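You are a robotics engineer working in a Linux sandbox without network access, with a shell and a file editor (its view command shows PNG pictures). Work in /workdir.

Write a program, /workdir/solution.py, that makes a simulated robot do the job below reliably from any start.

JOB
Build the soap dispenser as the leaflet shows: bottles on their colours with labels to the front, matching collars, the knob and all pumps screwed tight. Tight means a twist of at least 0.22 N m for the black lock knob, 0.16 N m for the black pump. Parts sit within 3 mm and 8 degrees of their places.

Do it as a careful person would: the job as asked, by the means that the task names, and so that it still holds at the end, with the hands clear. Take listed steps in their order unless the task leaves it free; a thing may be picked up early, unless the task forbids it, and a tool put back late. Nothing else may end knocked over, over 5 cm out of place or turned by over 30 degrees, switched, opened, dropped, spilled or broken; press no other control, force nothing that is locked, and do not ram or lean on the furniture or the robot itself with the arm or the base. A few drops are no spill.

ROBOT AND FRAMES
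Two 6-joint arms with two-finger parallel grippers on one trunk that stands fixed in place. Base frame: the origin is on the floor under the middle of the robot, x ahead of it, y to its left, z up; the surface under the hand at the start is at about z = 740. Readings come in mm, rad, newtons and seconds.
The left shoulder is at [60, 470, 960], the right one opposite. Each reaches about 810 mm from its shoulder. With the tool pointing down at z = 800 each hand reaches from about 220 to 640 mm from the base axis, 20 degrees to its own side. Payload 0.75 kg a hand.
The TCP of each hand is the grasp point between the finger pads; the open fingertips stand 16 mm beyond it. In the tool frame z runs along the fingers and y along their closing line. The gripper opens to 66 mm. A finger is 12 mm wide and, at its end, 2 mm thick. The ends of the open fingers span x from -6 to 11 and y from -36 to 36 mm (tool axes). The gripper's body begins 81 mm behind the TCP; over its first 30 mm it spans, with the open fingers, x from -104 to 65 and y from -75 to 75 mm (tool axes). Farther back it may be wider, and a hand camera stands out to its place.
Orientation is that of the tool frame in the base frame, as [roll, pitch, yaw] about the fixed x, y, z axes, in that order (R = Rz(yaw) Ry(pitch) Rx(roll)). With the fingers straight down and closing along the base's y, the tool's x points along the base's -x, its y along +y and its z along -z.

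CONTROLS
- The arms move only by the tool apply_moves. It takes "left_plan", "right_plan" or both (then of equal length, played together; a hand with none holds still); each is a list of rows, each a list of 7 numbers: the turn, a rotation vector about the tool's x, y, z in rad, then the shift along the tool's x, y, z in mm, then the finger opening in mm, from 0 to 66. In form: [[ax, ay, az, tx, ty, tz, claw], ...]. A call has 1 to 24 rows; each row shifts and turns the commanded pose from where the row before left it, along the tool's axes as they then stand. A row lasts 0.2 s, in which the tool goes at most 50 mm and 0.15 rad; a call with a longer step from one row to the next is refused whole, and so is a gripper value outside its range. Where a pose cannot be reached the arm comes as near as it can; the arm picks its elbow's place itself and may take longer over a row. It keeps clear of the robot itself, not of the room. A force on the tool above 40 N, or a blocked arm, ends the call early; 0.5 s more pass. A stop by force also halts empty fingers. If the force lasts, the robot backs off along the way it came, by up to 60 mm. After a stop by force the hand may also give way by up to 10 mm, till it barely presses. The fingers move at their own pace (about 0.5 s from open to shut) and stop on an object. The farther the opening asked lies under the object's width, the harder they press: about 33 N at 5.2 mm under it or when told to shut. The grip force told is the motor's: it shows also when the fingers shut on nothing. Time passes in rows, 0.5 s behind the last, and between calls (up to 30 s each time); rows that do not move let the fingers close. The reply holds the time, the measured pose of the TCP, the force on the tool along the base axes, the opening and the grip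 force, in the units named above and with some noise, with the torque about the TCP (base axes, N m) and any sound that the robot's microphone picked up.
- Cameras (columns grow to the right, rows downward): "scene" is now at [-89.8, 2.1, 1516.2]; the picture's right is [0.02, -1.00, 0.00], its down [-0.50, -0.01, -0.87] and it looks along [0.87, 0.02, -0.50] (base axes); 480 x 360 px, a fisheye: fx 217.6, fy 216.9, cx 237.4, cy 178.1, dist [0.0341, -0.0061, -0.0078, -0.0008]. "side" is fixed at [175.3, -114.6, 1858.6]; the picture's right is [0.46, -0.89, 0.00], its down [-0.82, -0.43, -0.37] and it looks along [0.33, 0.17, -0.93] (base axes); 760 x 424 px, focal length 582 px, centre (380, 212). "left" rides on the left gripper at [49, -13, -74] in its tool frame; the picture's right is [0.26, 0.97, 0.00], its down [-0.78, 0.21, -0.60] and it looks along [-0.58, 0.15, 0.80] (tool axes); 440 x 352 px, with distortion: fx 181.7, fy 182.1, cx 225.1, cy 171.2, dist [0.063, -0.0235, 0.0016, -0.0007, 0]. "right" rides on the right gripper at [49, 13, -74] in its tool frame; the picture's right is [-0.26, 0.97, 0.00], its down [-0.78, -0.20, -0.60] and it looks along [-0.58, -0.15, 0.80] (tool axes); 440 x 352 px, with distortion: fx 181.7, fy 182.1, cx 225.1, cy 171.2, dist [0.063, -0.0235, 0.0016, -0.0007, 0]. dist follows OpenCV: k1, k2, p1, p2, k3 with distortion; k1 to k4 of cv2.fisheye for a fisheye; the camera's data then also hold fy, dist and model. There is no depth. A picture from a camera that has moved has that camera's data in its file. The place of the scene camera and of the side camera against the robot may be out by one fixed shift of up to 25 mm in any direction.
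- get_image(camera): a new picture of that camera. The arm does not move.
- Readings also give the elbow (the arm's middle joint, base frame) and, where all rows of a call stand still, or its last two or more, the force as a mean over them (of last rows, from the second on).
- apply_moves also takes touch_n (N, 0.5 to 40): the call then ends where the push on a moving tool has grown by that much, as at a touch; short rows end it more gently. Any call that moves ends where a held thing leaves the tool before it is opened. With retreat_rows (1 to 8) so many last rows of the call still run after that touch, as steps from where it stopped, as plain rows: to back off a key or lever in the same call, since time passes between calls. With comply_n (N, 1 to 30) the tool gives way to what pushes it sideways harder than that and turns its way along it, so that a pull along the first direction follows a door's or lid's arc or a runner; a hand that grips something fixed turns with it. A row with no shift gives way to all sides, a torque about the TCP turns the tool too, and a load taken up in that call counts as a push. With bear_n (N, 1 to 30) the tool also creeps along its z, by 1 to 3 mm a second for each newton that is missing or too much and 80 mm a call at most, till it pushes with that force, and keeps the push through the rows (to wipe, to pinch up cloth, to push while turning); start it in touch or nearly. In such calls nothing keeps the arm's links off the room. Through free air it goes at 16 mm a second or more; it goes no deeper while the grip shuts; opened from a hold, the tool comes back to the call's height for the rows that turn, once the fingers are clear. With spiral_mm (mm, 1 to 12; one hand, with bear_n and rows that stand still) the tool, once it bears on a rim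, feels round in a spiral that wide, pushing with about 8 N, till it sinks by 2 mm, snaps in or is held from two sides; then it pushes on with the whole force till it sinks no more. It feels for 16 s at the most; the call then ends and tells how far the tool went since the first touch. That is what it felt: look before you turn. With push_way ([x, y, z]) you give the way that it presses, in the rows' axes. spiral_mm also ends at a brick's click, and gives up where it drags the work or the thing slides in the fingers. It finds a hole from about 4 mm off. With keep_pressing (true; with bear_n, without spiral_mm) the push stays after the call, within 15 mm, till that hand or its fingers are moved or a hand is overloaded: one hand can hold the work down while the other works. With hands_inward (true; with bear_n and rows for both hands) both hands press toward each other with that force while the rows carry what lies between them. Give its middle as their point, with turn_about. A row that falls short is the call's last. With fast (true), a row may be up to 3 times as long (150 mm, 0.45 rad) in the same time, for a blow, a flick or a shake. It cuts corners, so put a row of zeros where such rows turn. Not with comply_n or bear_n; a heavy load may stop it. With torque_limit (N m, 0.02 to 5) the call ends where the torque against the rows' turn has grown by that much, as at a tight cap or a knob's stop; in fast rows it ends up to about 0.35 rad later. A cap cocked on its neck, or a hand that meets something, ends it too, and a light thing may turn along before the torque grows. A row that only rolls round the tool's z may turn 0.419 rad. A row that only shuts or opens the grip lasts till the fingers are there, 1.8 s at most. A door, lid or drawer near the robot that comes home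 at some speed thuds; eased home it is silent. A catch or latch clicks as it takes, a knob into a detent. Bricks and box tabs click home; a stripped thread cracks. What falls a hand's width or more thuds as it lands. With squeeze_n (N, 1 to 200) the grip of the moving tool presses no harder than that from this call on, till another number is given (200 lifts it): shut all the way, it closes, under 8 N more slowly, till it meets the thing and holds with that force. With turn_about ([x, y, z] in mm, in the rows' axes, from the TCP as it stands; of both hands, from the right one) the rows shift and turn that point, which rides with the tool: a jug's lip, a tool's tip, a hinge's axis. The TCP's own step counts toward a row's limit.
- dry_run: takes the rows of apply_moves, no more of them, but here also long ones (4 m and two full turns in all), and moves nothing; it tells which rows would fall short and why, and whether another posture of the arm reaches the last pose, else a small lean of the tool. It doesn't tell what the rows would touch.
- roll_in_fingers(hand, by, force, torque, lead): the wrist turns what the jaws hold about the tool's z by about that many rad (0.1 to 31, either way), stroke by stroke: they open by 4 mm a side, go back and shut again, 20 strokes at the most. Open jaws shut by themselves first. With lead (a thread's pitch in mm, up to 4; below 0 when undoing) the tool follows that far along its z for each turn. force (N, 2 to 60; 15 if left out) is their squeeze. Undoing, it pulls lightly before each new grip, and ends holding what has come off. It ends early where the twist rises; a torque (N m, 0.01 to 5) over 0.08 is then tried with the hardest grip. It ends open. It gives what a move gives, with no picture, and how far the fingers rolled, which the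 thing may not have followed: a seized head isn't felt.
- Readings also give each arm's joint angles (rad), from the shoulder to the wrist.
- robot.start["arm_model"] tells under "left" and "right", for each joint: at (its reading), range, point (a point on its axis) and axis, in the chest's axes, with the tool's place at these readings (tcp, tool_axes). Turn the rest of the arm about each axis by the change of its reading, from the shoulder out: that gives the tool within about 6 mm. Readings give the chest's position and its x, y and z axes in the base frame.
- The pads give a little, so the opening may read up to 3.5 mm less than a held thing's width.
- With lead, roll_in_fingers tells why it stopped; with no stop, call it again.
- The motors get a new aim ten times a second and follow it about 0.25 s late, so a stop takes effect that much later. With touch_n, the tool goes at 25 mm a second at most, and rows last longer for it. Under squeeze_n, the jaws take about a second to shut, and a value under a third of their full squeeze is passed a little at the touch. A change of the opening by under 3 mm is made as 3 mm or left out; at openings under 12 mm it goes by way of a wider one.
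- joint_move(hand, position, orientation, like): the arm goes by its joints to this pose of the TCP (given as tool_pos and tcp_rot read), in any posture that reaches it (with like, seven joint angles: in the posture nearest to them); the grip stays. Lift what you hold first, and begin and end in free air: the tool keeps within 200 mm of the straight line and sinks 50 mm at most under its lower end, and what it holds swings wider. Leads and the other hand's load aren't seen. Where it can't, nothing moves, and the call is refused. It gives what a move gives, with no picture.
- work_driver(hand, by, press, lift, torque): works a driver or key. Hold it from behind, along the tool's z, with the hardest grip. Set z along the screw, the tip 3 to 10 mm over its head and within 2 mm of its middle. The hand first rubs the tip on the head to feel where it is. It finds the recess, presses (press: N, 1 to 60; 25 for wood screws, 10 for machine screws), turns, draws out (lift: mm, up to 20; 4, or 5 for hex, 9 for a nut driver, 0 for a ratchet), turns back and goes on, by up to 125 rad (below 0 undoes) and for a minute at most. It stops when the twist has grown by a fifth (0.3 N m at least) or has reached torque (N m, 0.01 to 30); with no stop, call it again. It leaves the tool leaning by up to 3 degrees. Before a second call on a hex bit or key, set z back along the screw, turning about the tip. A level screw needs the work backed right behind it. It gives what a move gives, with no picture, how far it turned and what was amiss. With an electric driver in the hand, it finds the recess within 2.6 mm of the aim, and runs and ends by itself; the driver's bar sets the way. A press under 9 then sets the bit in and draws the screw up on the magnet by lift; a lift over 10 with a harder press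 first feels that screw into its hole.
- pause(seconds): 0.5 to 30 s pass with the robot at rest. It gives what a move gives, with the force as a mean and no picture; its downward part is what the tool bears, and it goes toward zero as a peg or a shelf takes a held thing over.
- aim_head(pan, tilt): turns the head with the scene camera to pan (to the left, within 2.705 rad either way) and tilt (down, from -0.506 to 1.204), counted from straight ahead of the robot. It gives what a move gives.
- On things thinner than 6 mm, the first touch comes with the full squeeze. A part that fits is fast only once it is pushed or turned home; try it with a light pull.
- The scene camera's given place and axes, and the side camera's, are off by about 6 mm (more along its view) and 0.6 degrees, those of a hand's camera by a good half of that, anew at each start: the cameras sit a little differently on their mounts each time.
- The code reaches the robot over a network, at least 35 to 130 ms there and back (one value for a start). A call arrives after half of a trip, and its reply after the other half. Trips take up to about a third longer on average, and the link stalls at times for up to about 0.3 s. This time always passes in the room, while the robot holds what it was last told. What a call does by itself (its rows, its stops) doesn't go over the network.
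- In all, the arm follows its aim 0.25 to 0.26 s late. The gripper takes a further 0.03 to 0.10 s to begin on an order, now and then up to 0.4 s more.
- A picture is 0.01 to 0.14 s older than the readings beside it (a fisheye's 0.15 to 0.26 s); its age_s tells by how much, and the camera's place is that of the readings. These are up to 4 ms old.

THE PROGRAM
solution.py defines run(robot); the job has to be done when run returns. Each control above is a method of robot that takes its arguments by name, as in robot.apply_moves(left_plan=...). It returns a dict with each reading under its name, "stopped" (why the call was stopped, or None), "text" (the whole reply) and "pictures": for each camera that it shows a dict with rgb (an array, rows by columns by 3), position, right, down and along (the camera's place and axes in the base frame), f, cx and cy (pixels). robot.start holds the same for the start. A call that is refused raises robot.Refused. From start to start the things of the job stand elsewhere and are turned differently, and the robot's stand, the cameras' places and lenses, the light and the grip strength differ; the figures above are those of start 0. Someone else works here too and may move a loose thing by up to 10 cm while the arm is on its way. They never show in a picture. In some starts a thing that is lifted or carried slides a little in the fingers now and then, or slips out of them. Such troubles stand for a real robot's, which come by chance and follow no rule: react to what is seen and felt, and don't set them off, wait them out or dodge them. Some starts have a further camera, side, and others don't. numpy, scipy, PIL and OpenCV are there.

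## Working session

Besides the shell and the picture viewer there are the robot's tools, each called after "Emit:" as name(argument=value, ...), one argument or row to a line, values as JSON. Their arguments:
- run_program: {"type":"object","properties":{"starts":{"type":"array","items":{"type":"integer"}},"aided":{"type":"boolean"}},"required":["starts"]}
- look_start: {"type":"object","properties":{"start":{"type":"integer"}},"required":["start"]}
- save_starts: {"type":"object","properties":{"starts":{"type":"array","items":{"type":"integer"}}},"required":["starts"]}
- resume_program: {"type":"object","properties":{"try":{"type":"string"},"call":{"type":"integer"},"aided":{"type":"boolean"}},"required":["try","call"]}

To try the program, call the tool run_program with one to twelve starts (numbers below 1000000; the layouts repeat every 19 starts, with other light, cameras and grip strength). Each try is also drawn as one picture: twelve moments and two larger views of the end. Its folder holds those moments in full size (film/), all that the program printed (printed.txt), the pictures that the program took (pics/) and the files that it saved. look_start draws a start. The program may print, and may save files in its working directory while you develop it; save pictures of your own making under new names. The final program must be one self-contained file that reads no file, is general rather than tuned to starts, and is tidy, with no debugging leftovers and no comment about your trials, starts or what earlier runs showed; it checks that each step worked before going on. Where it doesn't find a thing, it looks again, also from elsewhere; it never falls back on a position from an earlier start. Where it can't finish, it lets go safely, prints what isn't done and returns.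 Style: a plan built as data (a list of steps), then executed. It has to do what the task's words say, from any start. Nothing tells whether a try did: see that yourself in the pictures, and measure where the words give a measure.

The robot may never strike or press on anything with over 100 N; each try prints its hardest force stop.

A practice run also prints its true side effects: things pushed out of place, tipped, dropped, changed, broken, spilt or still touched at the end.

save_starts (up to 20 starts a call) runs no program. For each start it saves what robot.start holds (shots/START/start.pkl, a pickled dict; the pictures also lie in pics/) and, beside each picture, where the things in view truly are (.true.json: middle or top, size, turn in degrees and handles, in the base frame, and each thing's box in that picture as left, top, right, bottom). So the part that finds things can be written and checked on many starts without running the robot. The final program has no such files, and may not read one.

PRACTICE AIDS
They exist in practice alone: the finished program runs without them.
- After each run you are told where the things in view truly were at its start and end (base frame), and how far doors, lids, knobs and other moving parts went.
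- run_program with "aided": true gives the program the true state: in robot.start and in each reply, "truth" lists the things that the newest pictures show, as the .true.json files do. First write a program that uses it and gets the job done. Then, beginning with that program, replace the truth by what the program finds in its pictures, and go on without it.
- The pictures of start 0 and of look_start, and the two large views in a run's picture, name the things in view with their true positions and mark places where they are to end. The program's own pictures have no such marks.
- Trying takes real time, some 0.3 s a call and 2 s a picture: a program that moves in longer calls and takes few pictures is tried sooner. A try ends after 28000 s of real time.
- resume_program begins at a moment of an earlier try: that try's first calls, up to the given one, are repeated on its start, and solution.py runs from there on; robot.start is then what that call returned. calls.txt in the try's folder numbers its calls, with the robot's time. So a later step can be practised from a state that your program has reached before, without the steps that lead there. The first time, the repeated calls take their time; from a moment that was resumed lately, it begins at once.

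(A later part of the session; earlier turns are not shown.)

```bash
cd /workdir; ls; wc src/*.py; ls runs | tail -20; cat src/80_steps.py
```

```text
dev
pics
runs
shots
solution.py
src
start0
   178    730   4903 src/10_math.py
   220   1219  10559 src/20_motion.py
   189   1402  11123 src/30_shapes.py
   132    565   5381 src/40_belief.py
   309   2248  17964 src/50_vision.py
   202   1492  11930 src/55_search.py
   222   1949  14005 src/60_planning.py
   174   1069   9340 src/70_cell.py
   389   2343  18884 src/80_steps.py
    82    381   3439 src/90_run.py
  2097  13398 107528 total
032_start93
032_start94
033_start76
033_start85
034_start103
034_start109
034_start110
034_start112
034_start113
034_start95
034_start96
034_start99
035_start114
035_start118
035_start122
035_start123
035_start126
035_start128
035_start131
035_start132


# ---------------------------------------------------------------- taking and putting

HOVER = 8.0
HEMMED_IN = 8.0  # the cost of a grip from which a part had better lie elsewhere
PECKS = 18


def survey(cell, step):
    """Finds every thing of the job, and with that the offsets of both arms."""
    cell.link.call("aim_head", pan=0.0, tilt=0.95)
    for arm in cell.arms.values():
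        cell.park(arm)
    cell.look_over()
    while cell.unseen:
        side, x, y, yaw = cell.unseen.pop(0)
        cell.look_at(patch(x, y, 130), [side], cell.things, yaw=yaw, distances=(240, 310))
    for thing in cell.things:
        if thing.kind in LOOKOUTS and thing.kind != "leaflet":
            cell.seek(thing)
    feet = np.vstack([apply(thing.pose(), thing.shape.skin) for thing in cell.things if thing.kind in LOOKOUTS and thing.known])
    cell.ground = cv2.convexHull(feet[feet[:, 2] < TABLE + 20, :2].astype(np.float32))
    return True


def aim(cell, arm, goal, point, within):
    """Moves and looks by turns till a point of the tool hovers a short dip above a goal that follows the belief."""
    for _ in range(3):
        arm.settle(goal(), point, 4.0, HOVER, 4.0)
        cell.look(arm)
        off, turn = arm.miss(goal(), point)
        if off < 5 and turn < 0.03:
            break
    arm.settle(goal(), point, within, HOVER, 4.0)


def holds(arm, thing):
    return abs(arm.width() + 1 - thing.handling.width) < 4.5


def lift(arm, thing, rise):
    """Raises a part that has just been gripped; one that lies under the robot's platform is drawn out first."""
    tool, under = arm.pose(), overhung(thing, thing.pose())
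    if under:
        tool = shifted(tool, (under, 0, 7))
        if not arm.follow(arm.line(lifted(arm.pose(), 7), 10.0) + arm.line(tool, 10.0, lifted(arm.pose(), 7)), free=False):
            return False
    return arm.go(within_reach(arm.side, lifted(tool, rise)), 15.0, free=False)


def take(cell, thing, move):
    """Comes at a part from behind the grasp, looking as it goes, grips it and lifts it."""
    if move.cost == np.inf:
        cell.inspect(thing)
        raise Trouble(f"no hand can get at the {thing.kind}")
    arm, handling, grasp, planned = move.arm, move.handling, move.grasp, thing.pose() @ move.grasp

    def check_place():
        distance, turn = apart(thing.pose() @ grasp, planned)
        if thing.astray or distance > 20 or turn > 0.25 or thing.shape is SHAPES[thing.kind] and thing.kind in LABELLED:
            raise Trouble(f"the {thing.kind} is not as it was seen")

    def short_of_it(distance):
        """A leaning hand keeps a little above its line, as it may sag."""
        return lifted(backed(thing.pose() @ grasp, distance), 7 * norm(planned[:2, 2]))

    arm.claw, thing.handling, cell.tried = handling.opening, handling, (arm, planned)
    cell.travel(arm, within_reach(arm.side, short_of_it(STANDOFF)))
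    if thing not in cell.look(arm):
        thing.astray = True
    check_place()
    if not arm.go(short_of_it(8), 16.0):
        thing.doubt(thing.slack)
        raise Trouble(f"the hand was stopped short of the {thing.kind}")
    cell.look(arm)
    check_place()
    gripped = arm.reach(thing.pose() @ grasp, handling.depth, 1.5) and arm.grip(0) and holds(arm, thing)
    if thing.carrier:
        thing.carrier.doubt(JOSTLED)
    if not gripped:
        thing.doubt(thing.slack)
        raise Trouble(f"the fingers missed the {thing.kind}")
    for other in cell.things:
        if other.carrier is thing:
            other.put(other.pose(), SURE)
    rise = 110 if thing.carrier or thing.kind == "pump" else 45
    aside = apply(inverse(arm.pose()) @ thing.pose(), handling.pinch)[1] * arm.pose()[:3, 1]
    thing.put(shifted(thing.pose(), -aside), GRIPPED, arm.hand)
    if not lift(arm, thing, rise):
        raise Trouble(f"the {thing.kind} did not come up")
    cell.look(arm)
    if thing.astray:
        raise Trouble(f"the {thing.kind} is not seen in the fingers")


def lower(arm, point, rim, spacing):
    """Dips a point of the tool past the level of a rim, pecking along a spiral where the part catches; tells whether it got past."""
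    goal = forward(arm.side, arm.dipped(arm.joints(), point, rim))
    for _ in range(2):
        if arm.level(point) > rim + 5:
            arm.dip(point, rim + 2.5, free=True)
    if arm.level(point) > rim - 2.5:
        arm.dip(point, rim - 8)
    caught = np.inf
    for k in range(1, PECKS):
        caught = min(caught, arm.level(point))
        if caught < rim - 2.5 or arm.width() < 3:
            break
        arm.dip(point, caught + 5, free=True)
        aside = spun(shifted(goal, spacing * k ** 0.5 * rz(2.4 * k)[:, 0]), apply(goal, point), 0.008 * k ** 0.5 * np.sin(1.7 * k))
        arm.dip(point, caught - 8, first=[arm.trimmed(aside, point)] * 2)
    return arm.level(point) < rim - 2.5


def put(cell, thing, move):
    """Lowers a held part past each rim onto its seat, and lets go of it."""
    arm, carrier, rims = move.arm, move.seats.carrier, move.seats.rims

    def seat():
        return carrier.pose() @ move.seat if carrier else move.seat

    def height():
        return thing.pose()[2, 3] - seat()[2, 3]

    def check_grip():
        if not holds(arm, thing):
            raise Trouble(f"the {thing.kind} slipped out of the fingers")

    def goal(above):
        """The tool's pose that has the part above its seat, as long as the part hangs about as planned."""
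        tool = lifted(seat(), above) @ inverse(thing.pose()) @ arm.pose()
        check_grip()
        if thing.astray or apart(tool, seat() @ move.grasp)[1] > 0.25 or strain(arm, tool) == np.inf:
            raise Trouble(f"the {thing.kind} has shifted in the fingers")
        return tool

    cell.tried, thing.bound_for, thing.turned = (arm, goal(0)), carrier and (carrier, move.seat), 0.0
    cell.travel(arm, shifted(goal(0), (overhung(thing, seat()), 0, max(rims, default=0) + 18)))
    thing.doubt(0.5 * GRIPPED)
    shown = cell.look(arm)
    if carrier and not any(carrier in (other, other.carrier) for other in shown):
        cell.look_from_behind(arm)
    for passed, rim in zip((np.inf, *rims), rims):
        depth = (rims[-1] - rim) * (thing.kind == "pump")
        for attempt in range(3):
            check_grip()
            point = apply(inverse(arm.pose()) @ thing.pose(), (0, 0, depth))
            if attempt or passed > rim + 15:
                aim(cell, arm, lambda: goal(rim), point, 1.5 if depth else 0.5)
                check_grip()
            if lower(arm, point, seat()[2, 3] + rim + depth, 2.0 if depth else 0.65):
                break
            arm.dip(point, arm.level(point) + HOVER, free=True)
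            thing.doubt(0.5 * GRIPPED)
        else:
            raise Trouble(f"the {thing.kind} catches on its way down")
    point = apply(inverse(arm.pose()), thing.pose()[:3, 3])
    if height() > 8:
        arm.go(goal(2), 5.0, free=False)
    if height() > 1:
        arm.dip(point, seat()[2, 3] - 7)
    check_grip()
    thing.doubt(0.5 * GRIPPED)
    cell.look(arm)
    if height() > 4.5 or thing.pose()[:3, 2] @ seat()[:3, 2] < np.cos(0.2):
        raise Trouble(f"the {thing.kind} does not go all the way down")
    slack = PERCHED if carrier else STANDING if upright(seat()) else LYING
    if carrier:
        thing.put(seat(), SET_DOWN, carrier)
        carrier.doubt(JOSTLED)
    else:
        thing.put(shifted(seat(), (thing.pose() - seat())[:3, 3] * [1, 1, 0]), 0.4 * slack)
    thing.slack = slack
    arm.let_go(thing.handling.opening, 50)
    cell.confirm(thing, arm)


def set_aside(cell, thing):
    """Sets a held part down on a spare seat; where it hangs too askew for that, or is not seen, it is lowered there as it is."""
    arm, spares = cell.arms[thing.carrier.side], spare_seats(cell, thing)
    for move in (plan_move(cell, thing, spare, False) for spare in spares):
        if move.cost < np.inf and not thing.astray:
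            return put(cell, thing, move)
    spots = np.vstack([spare.poses[:, :3, 3] for spare in spares if not spare.carrier] or [[*thing.pose()[:2, 3], TABLE]])
    spot = spots[np.argmin(norm(spots - thing.pose()[:3, 3]))]
    goal = shifted(arm.pose(), spot - [*thing.pose()[:2, 3], apply(thing.pose(), thing.shape.skin)[:, 2].min()])
    cell.travel(arm, lifted(goal, 40))
    arm.go(within_reach(arm.side, goal), 10.0, free=False)
    thing.lose()
    arm.let_go(thing.handling.opening, 50)


def seated(thing, seats):
    """Where a part lies on one of the seats, that seat turned as the part is; else None."""
    error = inverse(seats.carrier.pose() @ seats.poses[0]) @ thing.pose()
    turn = norm(turn_of(error[:3, :3])) if len(seats.poses) == 1 else np.arccos(min(error[2, 2], 1))
    if norm(error[:2, 3]) < 4.5 and -10 < error[2, 3] < 3.5 and turn < np.radians(6):
        return thing.pose() @ inverse(error) @ frame(rz(heading(error) * (len(seats.poses) > 1)))
    return None


def fit_part(cell, step):
    """Tells whether a part is in its place on the stand; if not, brings it there, or to a spare seat on its way."""
    stand = cell.thing("stand")
    yaws = [0.0] if step.kind in (*LABELLED, "plate") else np.arange(12) * np.pi / 6
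    seats = Seats(stand, np.array([frame(rz(yaw), step.place) for yaw in yaws]), step.rims)
    loose = [thing for thing in cell.things if thing.kind == step.kind and not thing.fixed]
    thing = min(loose, key=lambda thing: (not thing.held, thing.found, thing.carrier is not stand, thing.carrier is None))
    if not thing.held:
        cell.seek(thing)
        if thing.kind in LABELLED:
            cell.seek_label(thing)
        if seated(thing, seats) is not None:
            thing.put(seated(thing, seats), SEATED + TURNED * [0, 0, thing.kind == "pump", 0, 0, 0], stand)
            thing.fixed = stand.fixed = True
            return True
        take(cell, thing, plan_move(cell, thing, seats))
    move = plan_move(cell, thing, seats)
    put(cell, thing, move) if move.cost < np.inf and not thing.astray else set_aside(cell, thing)
    return False


def make_room(cell, step):
    """Tells whether the finished dispenser would leave each lying pump within reach; if not, moves one of them aside."""
    def grip(thing, *obstacles):
        return plan_move(cell, thing, Seats(None, thing.pose()[None], ()), False, obstacles)

    dispenser = fixture("dispenser", cell.thing("stand").pose())
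    for thing in cell.things:
        if thing.kind == step.kind and not thing.carrier and (not thing.found or grip(thing, dispenser).cost > HEMMED_IN):
            cell.seek(thing)
            cell.inspect(thing)
            cell.seek(thing)
            if grip(thing, dispenser).cost > grip(thing).cost + HEMMED_IN:
                take(cell, thing, grip(thing))
        if thing.held:
            set_aside(cell, thing)
            return False
    return True


# ---------------------------------------------------------------- screwing

# The grip's height on the part, its depth beyond the TCP, its width and the opening for it; mm a turn; the rad till the thread
# has surely caught and till the part is tight, and the N m then; how far from level the closing line may get in a stroke.
Thread = namedtuple("Thread", "pinch depth width opening pitch catch turn twist slant")
THREADS = {"knob": Thread(10.5, 11.0, 28.0, 46.0, 1.25, 1.5, 39.0, 0.22, 0.26),
           "pump": Thread(38.0, 7.0, 23.0, OPEN, 3.0, 0.0, 12.7, 0.16, 0.29)}
STROKE_LEANS = (0.0, 0.07, 0.14, 0.21, 0.28, 0.36, 0.45, 0.55, 0.65)
CATCHING_SLANT = 0.08  # more would tip a part off a thread that has not caught yet
SPOUT_CLEAR = 0.8  # shutting fingers push a spout aside till it is within this angle of the middle between them


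def screwing_pose(thing, yaw, lean):
    R, thread = turned(lean) @ pointing(yaw), THREADS[thing.kind]
    return frame(R, thing.pose()[:3, 3] + (thread.pinch + 4 * norm(lean)) * UP - thread.depth * R[:, 2])


def plan_strokes(cell, thing, slant):
    """The arm and the lean (a turn off the upright) that allow the best strokes, and the yaws at which these end and begin."""
    scenery, thread, options = cell.scenery(thing), THREADS[thing.kind], []
    for arm in cell.arms.values():
        bearing = np.arctan2(*(thing.pose()[:3, 3] - shoulder(arm.side))[[1, 0]])
        yaws = bearing + np.arange(-60, 61) * 0.05
        for lean in np.outer(STROKE_LEANS, -rz(bearing)[:, 1]):
            tools = np.array([screwing_pose(thing, yaw, lean) for yaw in yaws])
            usable = (np.maximum(strain(arm, tools), crowding(scenery, tools, thread.opening + 4)) < 1.9) & (np.abs(tools[:, 2, 1]) < slant)
            for a, b in np.flatnonzero(np.diff(np.r_[0, usable, 0])).reshape(-1, 2):
                options.append(((yaws[b - 1] - yaws[a]) * (1 - norm(lean)) * (1 - 0.1 * arm.parked), arm, lean, yaws[a], yaws[b - 1]))
    best = max(options, key=lambda option: option[0], default=[0])
    if best[0] > 0.1:
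        return best[1:]
    if slant < thread.slant:
        return plan_strokes(cell, thing, 2 * slant)
    raise Trouble(f"no hand can turn the {thing.kind}")


def stroke_start(thing, last, first):
    """The earliest yaw at which the fingers can shut beside a pump's spout, and how far they turn the pump on in doing so."""
    if thing.kind != "pump":
        return first, 0.0
    ahead = np.clip((np.pi - first + last) / 2 + 0.2, 0.45, SPOUT_CLEAR)
    behind = np.clip(np.pi - first + last + 0.2 - ahead, 0.45, 1.15)
    lead = (first - heading(thing.pose()) + np.pi / 2 + behind) % np.pi - behind
    return first - max(0.0, lead - ahead), max(0.0, -lead - SPOUT_CLEAR)


class Stroke:
    """A clockwise turn of a hand round a screwed part, made by the last joint alone."""

    def __init__(self, arm, thing):
        self.arm, self.thing, self.joints, self.asked = arm, thing, arm.joints(), 0.0

    def on(self, angle, pace=0.4, **options):
        angles = np.linspace(self.asked, self.asked + angle, int(abs(angle) / pace - 1e-6) + 2)[1:]
        free = self.arm.follow([self.joints + np.r_[np.zeros(5), SIDE[self.arm.side] * a] for a in angles], free=False, **options)
        self.asked = angles[-1] if free else self.made()
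        return free

    def made(self):
        return SIDE[self.arm.side] * (self.arm.joints() - self.joints)[5]

    def turn(self):
        """How far the part has turned: as far as the closing line, seen from above."""
        first, last = (heading(tool @ frame(rz(np.pi / 2))) for tool in (forward(self.arm.side, self.joints), self.arm.pose()))
        return self.made() + wrap(first - last - self.made())

    def twist(self):
        return self.arm.twist_about(self.thing.pose()[:3, 3])

    def holds(self):
        return abs(self.arm.width() + 1 - THREADS[self.thing.kind].width) < 4.5

    def wring(self, span, idle, needed):
        """Adds twist in small steps, unless the part rolls out of the fingers; tells whether it has come to more than is needed."""
        twists, width = [], self.arm.width()
        while self.asked < span and len(twists) < 12 and self.holds() and self.arm.width() > width - 1.3:
            self.on(0.03)
            twists.append(self.twist() - idle)
            if twists[-1] > needed + 0.11 or len(twists) > 5 and min(twists[-4:]) > 1.05 * needed:
                return self.holds()
        return False


def grip_head(cell, arm, thing, lean, last, first):
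    """Looks at a screwed part and grips it for a stroke; gives the stroke's yaw, and how far the grip has turned the part."""
    seen, thread = thing in cell.look(arm), THREADS[thing.kind]
    yaw, pushed = stroke_start(thing, last, first)
    if not arm.reach(screwing_pose(thing, yaw, lean), thread.depth):
        raise Trouble(f"the fingers did not get round the {thing.kind}")
    if arm.grip(0) < 3 and not seen:
        thing.lose()
        raise Trouble(f"the {thing.kind} has come off")
    if not Stroke(arm, thing).holds():
        raise Trouble(f"the fingers missed the {thing.kind}")
    if thing.turned < thread.catch:
        arm.dip((0, 0, thread.depth), arm.level((0, 0, thread.depth)) - 2)
    return yaw, pushed


def screw(cell, thing, slant, enough):
    """Makes strokes till a part has turned far enough or takes the twist; tells whether it takes it."""
    stand, thread = cell.thing("stand"), THREADS[thing.kind]
    arm, lean, last, first = plan_strokes(cell, thing, slant)
    idle, stopped_at = [], None
    for _ in range(int(3 * thread.turn / (first - last)) + 6):
        arm.claw, yaw = thread.opening, stroke_start(thing, last, first)[0]
        if stopped_at is None:
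            cell.travel(arm, backed(screwing_pose(thing, yaw, lean), 45))
        else:
            Stroke(arm, thing).on(stopped_at - yaw)
        yaw, pushed = grip_head(cell, arm, thing, lean, last, first)
        stroke, span = Stroke(arm, thing), yaw - last
        brisk = np.clip(thread.turn - 0.7 - thing.turned - pushed, 0, span)
        free = brisk < 0.05 or stroke.on(brisk, min(0.4, span / 3), torque_limit=1.3 * thread.twist + 0.7 * norm(lean))
        if free and brisk > 0.3:
            idle.append(stroke.twist())
        rest = np.clip(np.median(idle), 0.0, 0.16) if idle else 0.08
        while free and stroke.asked < span - 0.05 and stroke.twist() - rest < 0.7 * thread.twist:
            free = stroke.on(min(span - stroke.asked, 0.7), 0.06, torque_limit=thread.twist + 0.2 * norm(lean))
        stiff = not free or stroke.twist() - rest >= 0.7 * thread.twist
        tight = stiff and stroke.wring(span + 0.1, rest, thread.twist)
        turn = stroke.turn() + pushed
        thing.turned, thing.spout_votes = thing.turned + turn, 0.0
        thing.put(spun(lifted(thing.pose(), -turn * thread.pitch / (2 * np.pi)), thing.pose()[:3, 3], -turn), TURNED, stand)
        stand.doubt(JOSTLED)
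        stopped_at = None if stiff or thing.turned > enough else yaw - stroke.made()
        arm.let_go(thread.opening, 50 if stopped_at is None else 38 * (thing.kind == "pump"))
        if tight or thing.turned > enough:
            cell.look(arm)
            return tight
    raise Trouble(f"the {thing.kind} does not turn on")


def tighten(cell, step):
    """Screws the part at a place down and tells that it is tight; one that has come off is first brought back."""
    thread, place = THREADS[step.kind], apply(cell.thing("stand").pose(), step.place)
    things = [thing for thing in cell.things if thing.kind == step.kind and thing.fixed and norm(thing.pose()[:3, 3] - place) < 30]
    if not things:
        fit_part(cell, step)
        return False
    if things[0].turned < thread.catch:
        screw(cell, things[0], CATCHING_SLANT, thread.catch)
    if not screw(cell, things[0], thread.slant, thread.turn + 10):
        raise Trouble(f"the {step.kind} does not get tight")
    if things[0].turned < 0.8 * thread.turn:
        raise Trouble(f"the {step.kind} jams before it is down")
    return True
```

```bash
cd /workdir; cat src/90_run.py; cat dev/mk.sh; cat src/70_cell.py
```

```text
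# ---------------------------------------------------------------- the job

Step = namedtuple("Step", "action kind place rims words")
ATTEMPTS = 10


def build_plan(stand):
    """The leaflet's steps in its order; each arm starts with the pocket that is farthest from it."""
    rightward = sorted(COLOURS, key=lambda colour: -apply(stand.pose(), (POCKET_X[colour], 0, 0))[1])
    on_post = (0, POST_Y, STUD_TOP - 6), (6,)
    plan = [Step(make_room, "pump", None, (), "move the pumps clear of the stand")]
    plan += [Step(fit_part, f"{colour} bottle", (POCKET_X[colour], POCKET_Y, FLOOR), (15,), f"stand the {colour} bottle on its colour")
             for colour in reversed(rightward)]
    plan += [Step(fit_part, "plate", (0, POCKET_Y, SHOULDERS), (27, 18), "lay the lock plate over the necks"),
             Step(fit_part, "knob", *on_post, "set the lock knob on the post"),
             Step(tighten, "knob", *on_post, "screw the lock knob tight")]
    plan += [Step(fit_part, f"{colour} collar", (POCKET_X[colour], POCKET_Y, PLATE_TOP), (23,), f"put the {colour} collar on its bottle")
             for colour in reversed(rightward)]
    for colour in rightward:
        in_neck = (POCKET_X[colour], POCKET_Y, NECK_TOP - 8), (102, 31, 8)
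        plan += [Step(fit_part, "pump", *in_neck, f"set a pump into the {colour} bottle"),
                 Step(tighten, "pump", *in_neck, f"screw the pump of the {colour} bottle tight")]
    return plan


def recover(cell):
    """After trouble: notes what has left the fingers, and takes the hand out of its tight spot."""
    if cell.tried:
        cell.tried[0].shunned.append(cell.tried[1])
    for arm in cell.arms.values():
        held = cell.held_by(arm)
        if held and holds(arm, held):
            for _ in range(2):
                bottom = apply(held.pose(), held.shape.skin)[:, 2].min()
                arm.go(within_reach(arm.side, lifted(arm.pose(), np.clip(TABLE + 155 - bottom, 5, 120))), 12.0, free=False)
                held.doubt(2 * GRIPPED)
                cell.look(arm)
            continue
        if held:
            held.lose()
        if not arm.parked:
            arm.let_go(arm.claw or min(arm.width() + 24, OPEN), 50 if arm.pose()[2, 3] < CRUISE + 30 else 0)


def perform(cell, step):
    for _ in range(ATTEMPTS):
        cell.tried = None
        try:
            if step.action(cell, step):
                return
        except Trouble as trouble:
            print(f"While trying to {step.words}: {trouble}.")
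            recover(cell)
    raise Impasse(f"it was not possible to {step.words}")


def finish(cell):
    """Sets down what a hand still holds, and takes both hands away."""
    for arm in cell.arms.values():
        held = cell.held_by(arm)
        if held:
            set_aside(cell, held)
        cell.park(arm)


def run(robot):
    cell, plan = Cell(robot), None
    try:
        perform(cell, Step(survey, None, None, (), "find the things"))
        plan = build_plan(cell.thing("stand"))
        while plan:
            perform(cell, plan[0])
            plan.pop(0)
        print("The dispenser is built.")
    except (Impasse, Trouble, robot.Refused) as trouble:
        print(f"Giving up: {trouble}. Not done:", "; ".join(step.words for step in plan) if plan else "the whole job")
    try:
        finish(cell)
    except (Trouble, robot.Refused) as trouble:
        print(f"The hands could not be cleared: {trouble}.")
# usage: mk.sh [stop_at] [resume snapshot]
cd /workdir; { cat src/*.py dev/snap.py; echo "STOP_AT=${1:-99}; RESUME='${2:-}'; ONLY=[${3:-}]"; cat dev/harness.py; } > solution.py; python3 -c "exec(open('solution.py').read())" && echo built


# ---------------------------------------------------------------- looking and moving

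LARGE = ("leaflet", "rack", *BOTTLES, "stand")
SMALL = ("plate", *COLLARS, "pump", "pump", "pump", "knob")
SURVEY_VIEWS = [("right", 470, -540, 0.0), ("right", 330, -300, 1.2), ("right", 500, -280, -0.6), ("right", 380, -70, 0.3),
                ("left", 300, 330, 0.6), ("left", 500, 300, -0.9), ("left", 340, 60, 1.2), ("left", 480, 60, 0.0)]


def patch(x, y, reach):
    """Points on a square of the table."""
    return np.mgrid[-1:1:5j, -1:1:5j, 0:1].reshape(3, -1).T * reach + [x, y, TABLE + 15]


class Cell:
    """The robot, and what it knows of the things on the table."""

    def __init__(self, robot):
        self.link, self.belief = Link(robot), Belief()
        self.arms = {side: Arm(self.link, side, self.belief) for side in SIDE}
        self.head, self.tried, self.ground, self.unseen = Camera(self.belief), None, None, list(SURVEY_VIEWS)
        self.things = [Thing(self.belief, kind) for kind in ("room", "rest", *LARGE, *SMALL)]
        self.thing("room").put(np.eye(4), SURE)
        for arm in self.arms.values():
            self.view_from(arm, robot.start["pictures"][arm.side])

    def thing(self, kind):
        return next(thing for thing in self.things if thing.kind == kind)

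    def held_by(self, arm):
        return next((thing for thing in self.things if thing.known and thing.carrier is arm.hand), None)

    def scenery(self, *without, more=()):
        """What a hand has to keep clear of; a wall may stand close beyond the outermost things."""
        things = [thing for thing in self.things if thing.known and not thing.held]
        ys = [thing.pose()[1, 3] for thing in things]
        walls = [fixture("wall", frame(p=(0, y, 0))) for y in (min(-725, min(ys) - 150), max(725, max(ys) + 150))]
        return Scenery([thing for thing in (*things, *walls, *more) if thing not in without])

    def view_from(self, arm, picture):
        arm.hand.note_posture()
        view = View(picture, arm.camera, arm.hand, arm.width())
        if arm.width() > OPEN - 1:
            arm.camera.mounted = arm.camera.mounted or fit_mount(view, self.belief)
            arm.camera.last_open_view = view
        return view

    def look_over(self):
        """Seeks the large things with the head's camera."""
        picture = self.link.call("get_image", camera="scene")["pictures"]["scene"]
        self.head.mount(picture, SCENE_CAMERA_DOUBT)
        view = View(picture, self.head)
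        found = [thing for thing in map(self.thing, LARGE) if not thing.known and search(view, thing, self.things, self.belief)]
        fit(view, found, self.things, self.belief)
        for thing in found:
            thing.doubt(0.4 * STANDING)

    def look(self, arm, seeking=()):
        """Brings the belief up to date from a picture of the hand's camera; gives the things that it confirms."""
        view = self.view_from(arm, self.link.call("get_image", camera=arm.side)["pictures"][arm.side])
        for thing in self.things:
            thing.sightings *= thing.found
            if thing.fixed and thing.carrier and thing.kind not in THREADS:
                self.belief.fade(thing.part, 0.7, 0.7 * SEATED)
        seen = observe(view, self.things, self.belief)
        for thing, (match, size) in seen.items():
            if match > 0.5 or size > 30 and (view.is_near(thing) or not thing.proven):
                asked = 0.65 if thing in seeking and thing.kind == "pump" else 0.35 if thing.proven or thing.held else 0.5
                thing.astray = match < asked and not thing.fixed
        missing = [thing for thing in self.things if thing.kind in LOOKOUTS and (thing.astray and thing in seen or thing in seeking)]
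        failed, new = set(), [thing for thing, (match, size) in seen.items()
                              if thing.held and match < 0.65 and size > 30 and search(view, thing, self.things, self.belief, so_far=match)]
        for thing in missing:
            if thing.kind not in failed and not thing.found and not thing.held:
                near = None if thing in seeking else thing.pose()[:3, 3]
                new.append(thing) if search(view, thing, self.things, self.belief, near) else failed.add(thing.kind)
        if new:
            seen.update(fit(view, new, self.things, self.belief))
        if self.thing("plate") in new and not self.thing("rest").known:
            self.thing("rest").put(lifted(self.thing("plate").pose(), -REST_TOP), SURE, self.thing("plate"))
        confirmed = [thing for thing, (match, size) in seen.items() if match > 0.5 and size >= 12]
        for thing in confirmed:
            thing.sightings += 1
            if thing.kind in LABELLED and not thing.fixed:
                note_label(view, thing, Scenery(self.things))
            if thing.kind == "pump" and not thing.held and view.is_near(thing, 320):
                note_spout(view, thing, self.things)
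        return confirmed

    def park(self, arm):
        if not arm.parked:
            self.move(arm, frame(pointing(0.6 * SIDE[arm.side]), (250, -580 * SIDE[arm.side], 1060)))
            arm.parked = True

    def travel(self, arm, goal):
        """Takes a hand to a goal through free air, with the other arm out of the way."""
        for other in self.arms.values():
            if other is not arm:
                self.park(other)
        arm.parked = False
        self.move(arm, goal)

    def move(self, arm, goal):
        arm.take_command()
        held = self.held_by(arm)
        load = apply(inverse(arm.pose()) @ held.pose(), held.shape.skin) if held else np.zeros((0, 3))
        if not arm.follow(timed(arm.side, route(arm, self.scenery(), goal, load))):
            raise Trouble(f"the {arm.side} arm was stopped on its way")

    def look_at(self, points, sides=tuple(SIDE), seeking=(), **wishes):
        """Looks at points from the best viewpoint of the given arms."""
        options = [(cost + 0.7 * arm.parked, arm, tool) for side in sides if not self.held_by(self.arms[side])
                   for cost, arm, tool in viewpoints(self.arms[side], self.scenery(), points, **wishes)[:3]]
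        for _, arm, tool in sorted(options, key=lambda option: option[0]):
            arm.claw = OPEN
            with contextlib.suppress(NoWay):
                self.travel(arm, tool)
                return self.look(arm, seeking)
        return []

    def confirm(self, thing, arm):
        """Makes sure that a thing is where it is believed to be, from the hand's place or else from others."""
        if thing in self.look(arm):
            return
        for yaw in (None, 1.0, -1.0):
            if thing in self.look_at(apply(thing.pose(), thing.shape.skin[::7]), [arm.side], yaw=yaw):
                return
        thing.astray = True
        raise Trouble(f"the {thing.kind} is not where it should be")

    def look_from_behind(self, arm):
        """Draws a leaning hand back till its camera takes in what lies below it, looks, and returns."""
        tool = arm.pose()
        behind = shifted(tool, 30 * UP - 100 * unit(tool[:3, 2] * [1, 1, 0]))
        if strain(arm, behind) < np.inf:
            self.move(arm, behind)
            self.look(arm)
            self.move(arm, tool)

    def inspect(self, thing):
        """Looks at a thing closely, from three sides."""
        for yaw in (0.0, 1.0, -1.0):
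            self.look_at(apply(thing.pose(), thing.shape.skin[::7]), seeking=[thing], yaw=yaw, distances=(130, 170))

    def seek(self, thing):
        """Looks over the table, spot by spot and from several sides, till a thing is found and a second look bears that out."""
        rack = self.thing("rack")
        hints = [thing.pose()[:3, 3]] if thing.known or thing.fallen else []
        if thing.kind == "pump" and rack.known:
            hints += [apply(rack.pose(), (x, 0, 0)) for x in (-150, 150, 0)]
        spots = [np.array([x, y, TABLE]) for x in (270, 430, 590) for y in range(-600, 601, 200)]
        spots = hints + sorted(spots, key=lambda spot: min(norm(spot - hint) for hint in hints or [spots[3]]))
        views = [(spot, yaw) for spot in hints for yaw in (0.0, 1.2, -1.2)] + [(spot, yaw) for yaw in (0.0, 1.2) for spot in spots]
        for spot, yaw in views:
            if thing.found and not thing.proven:
                thing.astray = thing not in self.look_at(apply(thing.pose(), thing.shape.skin[::7]), yaw=yaw)
            if thing.proven:
                return
            self.look_at(patch(*spot[:2], 90), seeking=[thing], yaw=yaw)
        if not thing.found:
            raise Impasse(f"the {thing.kind} was not found")

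    def seek_label(self, bottle):
        """Looks at a bottle's unseen faces till the label's face is known."""
        for attempt in range(5):
            if bottle.shape is LABELLED[bottle.kind]:
                return
            faces = [bottle.pose() @ frame(rz(k * np.pi / 2)) for k in range(4) if bottle.label_votes[k] > -0.6]
            faces = sorted(faces or [bottle.pose()], key=lambda face: -face[0, 1])
            face = faces[attempt // 2 % len(faces)]
            self.look_at(apply(face, LABEL_POINTS), facing=-face[:3, 1] @ rz(0.5 * (attempt % 2)))
        if bottle.shape is not LABELLED[bottle.kind]:
            raise Trouble(f"the label of the {bottle.kind} was not found")
```

```bash
cd /workdir; ls runs/035_start132; cat runs/035_start132/printed.txt | tail -40; cat dev/harness.py; cat dev/show.py
```

```text
calls.pk
calls.txt
film
film.png
pics
printed.txt
snaps
solution.py
trace.txt
While trying to set the lock knob on the post: the knob is not as it was seen.
While trying to screw the lock knob tight: the fingers did not get round the knob.
While trying to screw the lock knob tight: the fingers missed the knob.
While trying to screw the lock knob tight: the fingers missed the knob.
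While trying to set a pump into the blue bottle: the pump has shifted in the fingers.
The dispenser is built.
class _D: n=0; log=[]; truth=None; seen={}; pic=None; out=None; t=0
def _say(*a): print(f"#{_D.n} t{_D.t:.0f}",*a,file=_D.out,flush=True)
def _where(): return '>'.join(f.name for f in _tb.extract_stack() if f.name in('survey','take','put','aim','lower','tighten','recover','seek','seek_label','let_go','settle','travel','park','wring','on','grip','finish','dip','confirm','inspect','lift','set_aside','look_from_behind'))
_call=Link.call
def _logged(s,c,**a):
    r=_call(s,c,**a); _D.n+=1; _D.t=r.get('t',_D.t)
    _D.log.append((_D.n,c,_where(),a,{k:v for k,v in r.items() if k not in('pictures','arm_model')}))
    if c=='get_image':
        _D.truth=r.get('truth'); _D.pic=r['pictures'][a['camera']]
        dump_state((_D.cell,a['camera'],_D.pic,_D.truth,[_D.cell.things.index(t) for t in getattr(_D,'seeking',())]),f'snaps/look{_D.n}.pk')
    if r.get('stopped') or 'out of reach' in r['text'] or 'heard' in r['text'] or 'sound' in r['text']:
        _say('   >>',_where(),' | '.join(l for l in r['text'].split('\n') if not l.startswith(('left_','right_','t:','chest','head','left joints','right joints','taken')))[:330])
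    return r
Link.call=_logged
_observe,_fit0=observe,fit
def observe(view,things,belief):
    _D.seen=_observe(view,things,belief); return _D.seen
_look=Cell.look
def _looked(s,arm,seeking=()):
    _D.seeking=seeking; known=[t for t in s.things if t.known and not t.astray]; t0=_tm.process_time(); r=_look(s,arm,seeking)
    new=[short(t.kind) for t in s.things if t.known and not t.astray and t not in known]
    _say('  look',arm.side[0],_where(),f'{_tm.process_time()-t0:.1f}s',('NEW '+' '.join(new)) if new else '',tell(s,_D.seen,_D.truth)); return r
Cell.look=_looked
_plan_move=plan_move
def plan_move(cell,thing,seats,*a):
    m=_plan_move(cell,thing,seats,*a)
    if m.cost==np.inf: _say(" plan",thing.kind,"NONE"); return m
    _say(f" plan {thing.kind} {m.arm.side} h{CARRYING[thing.kind].index(m.handling)} cost {m.cost:.1f} lean {np.arccos(min(1,-m.grasp[2,2]))*np.sign(-m.grasp[2,0]):.2f}",'' if m.seats is seats else f'via {m.seat[:2,3].round()}'); return m
_plan_strokes=plan_strokes
def plan_strokes(*a):
    o=_plan_strokes(*a); _say(f" strokes {o[0].side} lean {norm(o[1]):.2f} span {o[3]-o[2]:.1f}"); return o
def _wrap(owner,name,text):
    f=owner[name] if isinstance(owner,dict) else getattr(owner,name)
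    def g(*a,**k):
        n=_D.n; r=f(*a,**k); _say('   ',name,f'[{_D.n-n}]',text(r,*a,**k)); return r
    if isinstance(owner,dict): owner[name]=g
    else: setattr(owner,name,g)
_f=lambda v,d=1:'('+','.join(f'{x:.{d}f}' for x in v)+')'
_wrap(Arm,'settle',lambda r,s,goal,point,*a,**k:f"{r} off {s.miss(goal,point)[0]:.1f} {1e3*s.miss(goal,point)[1]:.0f}mrad z {s.level(point)-apply(goal,point)[2]:.1f} q3 {s.read_joints()[2]:.2f}")
_wrap(Arm,'grip',lambda r,s,o:f"{o} -> {r} F{_f(s.reading('wrist_force'),0)} grip {s.reading('finger_force')}")
_lower=lower
def lower(arm,point,rim,*a): _D.before=apply(forward(arm.side,arm.dipped(arm.joints(),point,rim)),point); return _lower(arm,point,rim,*a)
_dip=Arm.dip
def _dipped(s,point,level,free=False,first=()):
    r=_dip(s,point,level,free,first)
    if 'lower' in _where(): _say('      dip',free,_f(apply(s.pose(),point)-_D.before),f'asked {level-_D.before[2]:.1f}','Fz',s.reading('wrist_force')[2])
    return r
Arm.dip=_dipped
_wrap(_G,'lower',lambda r,arm,point,rim,*a:f"{r} {_f(apply(arm.pose(),point)-_D.before)} F{_f(arm.reading('wrist_force'),0)} w {arm.width()}")
def _placed(r,cell,thing,move):
    e=inverse((move.seats.carrier.pose() if move.seats.carrier else np.eye(4))@move.seat)@thing.pose()
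    return f"off {_f(e[:3,3])} turn {_f(np.degrees(turn_of(e[:3,:3])))}"
_wrap(_G,'put',_placed)
_spout=note_spout
def note_spout(view,pump,sc):
    a=pump.pose(); _spout(view,pump,sc)
    if apart(a,pump.pose())[1]>0.01: _say(' SPOUT turned',np.degrees(apart(a,pump.pose())[1]).round())
_wrap(Stroke,'on',lambda r,s,angle,*a,**k:f"{r} {angle:.2f} made {s.made():.2f} twist {s.twist():.2f} lead {1e3*s.arm.lead()[5]:.0f} w {s.arm.width()} slant {s.arm.pose()[2,1]:.2f} F{_f(s.arm.reading('wrist_force'),0)} M{_f(s.arm.reading('moment'),2)}")
_recover=recover
def recover(cell):
    import sys; _say(' TROUBLE',sys.exc_info()[1]); _recover(cell)
_perform,_survey,_build,_Cell,_run=perform,survey,build_plan,Cell,run
class _Stop(BaseException): pass
def perform(cell,step):
    if step.action is _survey: return None if RESUME else _perform(cell,step)
    k=_D.words.index(step.words)-1
    if k<0: _say('STEP -1'); return _perform(cell,step)
    if ONLY and k not in ONLY: return
    if ONLY and step.kind=='pump' and step.action is fit_part:
        for t in cell.things:
            if t.kind=='pump' and t.carrier is cell.thing('rack'): t.fixed=True
        if all(t.fixed for t in cell.things if t.kind=='pump'): raise _Stop
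    dump_state((cell,_D.n,k),f'snaps/step{k}.pk'); _say(f'STEP {k}',step.words)
    if k>=STOP_AT:
        if STOP_AT==0:
            for t in cell.things:
                if t.kind=='pump' and t.carrier is None:
                    for yaw in (0.0,1.0,-1.0): cell.look_at(apply(t.pose(),t.shape.skin[::7]),['right'],yaw=yaw,distances=(130,170))
            dump_state((cell,_D.n,k),'snaps/world.pk')
        raise _Stop
    _perform(cell,step)
    if step.action is tighten: _say(' turned',[round(t.turned,2) for t in cell.things if t.turned])
def build_plan(stand):
    plan=_build(stand); _D.words=[s.words for s in plan]; return plan[_D.first+1 if RESUME else 0:]
def run(robot):
    _os.makedirs('snaps',exist_ok=True); _D.out=open('trace.txt','w'); _D.first=0
    if RESUME:
        _D.cell,_D.n,_D.first=load_state(RESUME); _D.cell.link.robot=robot; _D.cell.link.readings=robot.start
    else: _D.cell=_Cell(robot)
    keep=_D.cell; _G['Cell']=type('Cell',(),{'__new__':lambda c,r:(_G.__setitem__('Cell',_Cell),keep)[1]})
    try: _run(robot)
    except _Stop: pass
    finally: _say('END'); _pk.dump(_D.log,open('calls.pk','wb'))
# usage: show.py RUN from_step to_step [names to keep in look lines]
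import sys,re,glob
run=glob.glob(f'/workdir/runs/{sys.argv[1]}*')[0]; lo,hi=int(sys.argv[2]),int(sys.argv[3]); keep=sys.argv[4].split(',') if len(sys.argv)>4 else None
on=lo<0; n=0; mx=int(sys.argv[5]) if len(sys.argv)>5 else 90
for l in open(run+'/trace.txt'):
    m=re.search(r'STEP (\d+)',l)
    if m: on=lo<=int(m[1])<=hi
    if not on: continue
    l=l.rstrip()
    if ' look ' in l:
        if keep is None or keep==['']: continue
        m=re.match(r'(.*? [\d.]+s )(.*)',l); parts=[p.strip() for p in m[2].split('  ') if p.strip()]
        l=m[1]+'  '.join(p for p in parts if any(p.lstrip('^').startswith(k) for k in keep) or p.startswith('NEW') or '!' in p)
    print(re.sub(r'(?<=\S) {3,}',' ',l)[:230]); n+=1
    if n>=mx: break
```

```bash
cd /workdir; cat src/20_motion.py
```

```text
# ---------------------------------------------------------------- motion

FRICTION = np.array([3.0, 12.0, 8.0, 3.0, 3.0, 2.5]) * 1e-3
SAG = np.array([0.0, -10.0, -6.0, 0.0, 0.0, 0.0]) * 1e-3
DEAD_BAND = np.array([0.7, 0.9, 1.1, 2.0, 1.6, 2.0]) * 1e-3
OPEN = 66.0


class Link:
    """The robot's controls, keeping the newest readings."""

    def __init__(self, robot):
        self.robot, self.readings = robot, robot.start

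    def call(self, control, **arguments):
        reply = getattr(self.robot, control)(**arguments)
        if "left_tool_pos" in reply:
            self.readings = reply
        return reply


class Arm:
    """One arm. Poses are true ones: the readings, corrected by the joint offsets that the pictures give."""

    def __init__(self, link, side, belief):
        self.link, self.side = link, side
        self.hand, self.camera = Calibration(belief, side, self.read_joints), Camera(belief)
        self.camera.mount(link.readings["pictures"][side], HAND_CAMERA_DOUBT, self.hand)
        self.command, self.in_command, self.claw, self.parked, self.shunned = self.read_pose(), False, OPEN, False, []
        self.slide, self.ways = SAG + [-FRICTION, FRICTION], np.zeros(6)

    def take_command(self):
        """At the start and after a stop the commanded pose is known but roughly; this makes the believed one the true one."""
        if not self.in_command:
            angles = Rotation.from_matrix(self.command[:3, :3]).as_euler("xyz")
            with contextlib.suppress(self.link.robot.Refused):
                self.link.call("joint_move", hand=self.side, position=self.command[:3, 3].tolist(), orientation=angles.tolist(),
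                               like=self.reading("joint angles"))
                self.in_command = True

    def offsets(self):
        return self.hand.offsets()

    def reading(self, name):
        return self.link.readings[f"{self.side}_{name}"]

    def read_pose(self):
        return frame(Rotation.from_euler("xyz", self.reading("tcp_rot")).as_matrix(), self.reading("tool_pos"))

    def read_joints(self):
        return joints_for(self.side, self.read_pose())

    def joints(self):
        return self.read_joints() + self.offsets()

    def pose(self):
        return forward(self.side, self.joints())

    def width(self):
        return self.reading("grip_width")

    def lead(self):
        """How far the command of each joint is ahead of the joint."""
        return joints_for(self.side, self.command) - self.read_joints()

    def commands_for(self, path):
        """Commanded poses that take the joints along path, each led by its friction in the way it goes."""
        anchor, commands, self.ways = self.joints(), [], np.zeros(6)
        at_rest = np.clip(self.lead(), *np.array([[0.7, 0.3], [0.3, 0.7]]) @ self.slide)
        for q in path:
            going = np.abs(q - anchor) > DEAD_BAND
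            self.ways, anchor = np.where(going, np.sign(q - anchor), self.ways), np.where(going, q, anchor)
            aim = anchor + np.select([self.ways < 0, self.ways > 0], self.slide, at_rest) - self.offsets()
            aim[2] = max(aim[2], 0.27)
            commands.append(forward(self.side, aim))
        return commands

    def rows_for(self, commands):
        rows, last = [], self.command
        for goal in commands:
            step = inverse(last) @ goal
            turn = turn_of(step[:3, :3])
            if norm(step[:3, 3]) < 1e-3 and norm(turn[:2]) < 1e-5:
                count = int(abs(turn[2]) / 0.41) + 1
                rows += [[0.0, 0.0, float(turn[2]) / count, 0.0, 0.0, 0.0, self.claw]] * count
            else:
                count = int(max(norm(step[:3, 3]) / 48, norm(turn) / 0.145)) + 1
                poses = [between(last, goal, k / count) for k in range(count + 1)]
                steps = [inverse(a) @ b for a, b in zip(poses, poses[1:])]
                rows += [[*turn_of(step[:3, :3]).tolist(), *step[:3, 3].tolist(), self.claw] for step in steps]
            last = goal
        return rows

    def account(self, rows, reply):
        """Keeps track of the commanded pose after a call."""
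        if reply["stopped"] or "out of reach" in reply["text"]:
            self.command, self.in_command = self.read_pose(), False
            return False
        for row in rows:
            self.command = self.command @ nudge(np.array(row[:6]))
        return True

    def send(self, rows, **options):
        """Runs rows; tells whether all of them ran."""
        for k in range(0, len(rows), 24):
            reply = self.link.call("apply_moves", **{f"{self.side}_plan": rows[k:k + 24]}, **options)
            if not self.account(rows[k:k + 24], reply):
                return False
        return True

    def learn_friction(self, before):
        """After a move in free air: notes the lead at which each joint slid, or did not yet."""
        slid, bound = (self.read_joints() - before) * self.ways, 2.5 * FRICTION + 0.01
        lead = np.clip(self.lead(), SAG - bound, SAG + bound)
        for j in range(6):
            low, high = self.slide[:, j]
            if slid[j] > 0.06:
                change = 0.6 * (lead[j] - (high if self.ways[j] > 0 else low))
                low, high = low + change, high + change
            elif slid[j] > 2 * DEAD_BAND[j] and self.ways[j] > 0:
                low, high = low + 0.4 * (lead[j] - high), lead[j]
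            elif slid[j] > 2 * DEAD_BAND[j]:
                low, high = lead[j], high + 0.4 * (lead[j] - low)
            low, high = min(low, lead[j]), max(high, lead[j])
            spare = (high - low) - np.clip(high - low, 0.6 * FRICTION[j], 4 * FRICTION[j])
            if lead[j] > (low + high) / 2:
                low += spare
            else:
                high -= spare
            self.slide[:, j] = low, high

    def follow(self, path, free=True, **options):
        before = self.read_joints()
        done = self.send(self.rows_for(self.commands_for(path)), **options)
        if done and free:
            self.learn_friction(before)
        return done

    def line(self, goal, speed=30.0, start=None):
        """Joint path of a straight move, eased at both ends; speed in mm a row."""
        start = self.pose() if start is None else start
        step = inverse(start) @ goal
        size = max(norm(step[:3, 3]) / speed, norm(turn_of(step[:3, :3])) / min(0.11, speed / 200))
        count = int(np.ceil(1.3 * size)) + (size > 0.25)
        shares = np.arange(1, max(count, 1) + 1) / max(count, 1)
        shares = 0.4 * shares + 0.3 * (1 - np.cos(np.pi * shares))
        return [joints_for(self.side, between(start, goal, share)) for share in shares]

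    def go(self, goal, speed=30.0, free=True, **options):
        return self.follow(self.line(goal, speed), free, **options)

    def level(self, point):
        return apply(self.pose(), point)[2]

    def dipped(self, q, point, level):
        """Joint angles q with the shoulder alone turned, so that a point of the tool comes to a level."""
        q = q.copy()
        for _ in range(2):
            pose, axes, points = arm_frames(self.side, q)
            spot = apply(pose, point)
            q[1] += (level - spot[2]) / np.cross(axes[1], spot - points[1])[2]
        return q

    def dip(self, point, level, free=False, first=()):
        """Raises or lowers the hand by the shoulder alone: friction cannot bend that arc, and it presses but lightly."""
        start, count = first[-1] if first else self.joints(), int(abs(level - self.level(point)) / 4) + 1
        return self.follow([*first, *np.linspace(start, self.dipped(start, point, level), count + 1)[1:]], free)

    def trimmed(self, goal, point):
        """Joint angles from which a dip brings a point of the tool to its goal; the heavy joints move in jerks and are left alone."""
        pose, axes, points = arm_frames(self.side, self.dipped(self.joints(), point, apply(goal, point)[2]))
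        weights, light = np.array([1, 1, 0.1, 30, 30, 120]), np.array([1, 0, 0, 1, 1, 1])
        effects = np.c_[np.cross(axes, apply(pose, point) - points), axes] * weights * light[:, None]
        wanted = np.r_[apply(goal, point) - apply(pose, point), turn_of(goal[:3, :3] @ pose[:3, :3].T)] * weights
        return self.joints() + np.linalg.lstsq(effects.T, wanted, rcond=1e-3)[0]

    def miss(self, goal, point):
        """By how far, and by what angle, a point of the tool would miss its goal in a dip."""
        pose = forward(self.side, self.dipped(self.joints(), point, apply(goal, point)[2]))
        return norm(apply(goal, point) - apply(pose, point)), apart(pose, goal)[1]

    def settle(self, goal, point, within=0.8, above=0.0, slack=2.0):
        """Small corrections in free air until a point of the tool is at its goal, or a short dip above it."""
        level = apply(goal, point)[2]
        for attempt in range(6):
            off, turn = self.miss(goal, point)
            rise = self.level(point) - level - above
            high_enough = abs(rise) < slack * (1 + 0.2 * attempt)
            if off > 5 or turn > 0.03 or abs(rise) > 12:
                path = self.line(forward(self.side, self.dipped(joints_for(self.side, goal), point, level + above)), 15.0)
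            elif off > within * (1 + 0.15 * attempt) or not high_enough:
                q = self.trimmed(goal, point)
                path = [q if high_enough else self.dipped(q, point, level + above)]
            else:
                return True
            if not self.follow(path):
                break
        return False

    def reach(self, goal, depth, slack=2.0):
        """Settles the open fingers at a grasp whose pinch lies depth beyond the TCP; tells whether they got there."""
        pinch = (0, 0, depth)
        return self.settle(goal, pinch, slack=slack) or norm(apply(goal, pinch) - apply(self.pose(), pinch)) < 6

    def grip(self, opening):
        self.claw = float(opening)
        for _ in range(3):
            if self.send([[0, 0, 0, 0, 0, 0, self.claw]]):
                break
        return self.width()

    def let_go(self, opening, retreat):
        """Takes the pressure off, opens the fingers and draws back along them."""
        self.go(self.pose(), free=False)
        self.grip(opening)
        self.go(within_reach(self.side, backed(self.pose(), retreat)), 20.0)

    def twist_about(self, centre):
        """The torque on the tool about the upright axis through centre."""
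        return self.reading("moment")[2] + np.cross(self.pose()[:3, 3] - centre, self.reading("wrist_force"))[2] / 1000
```

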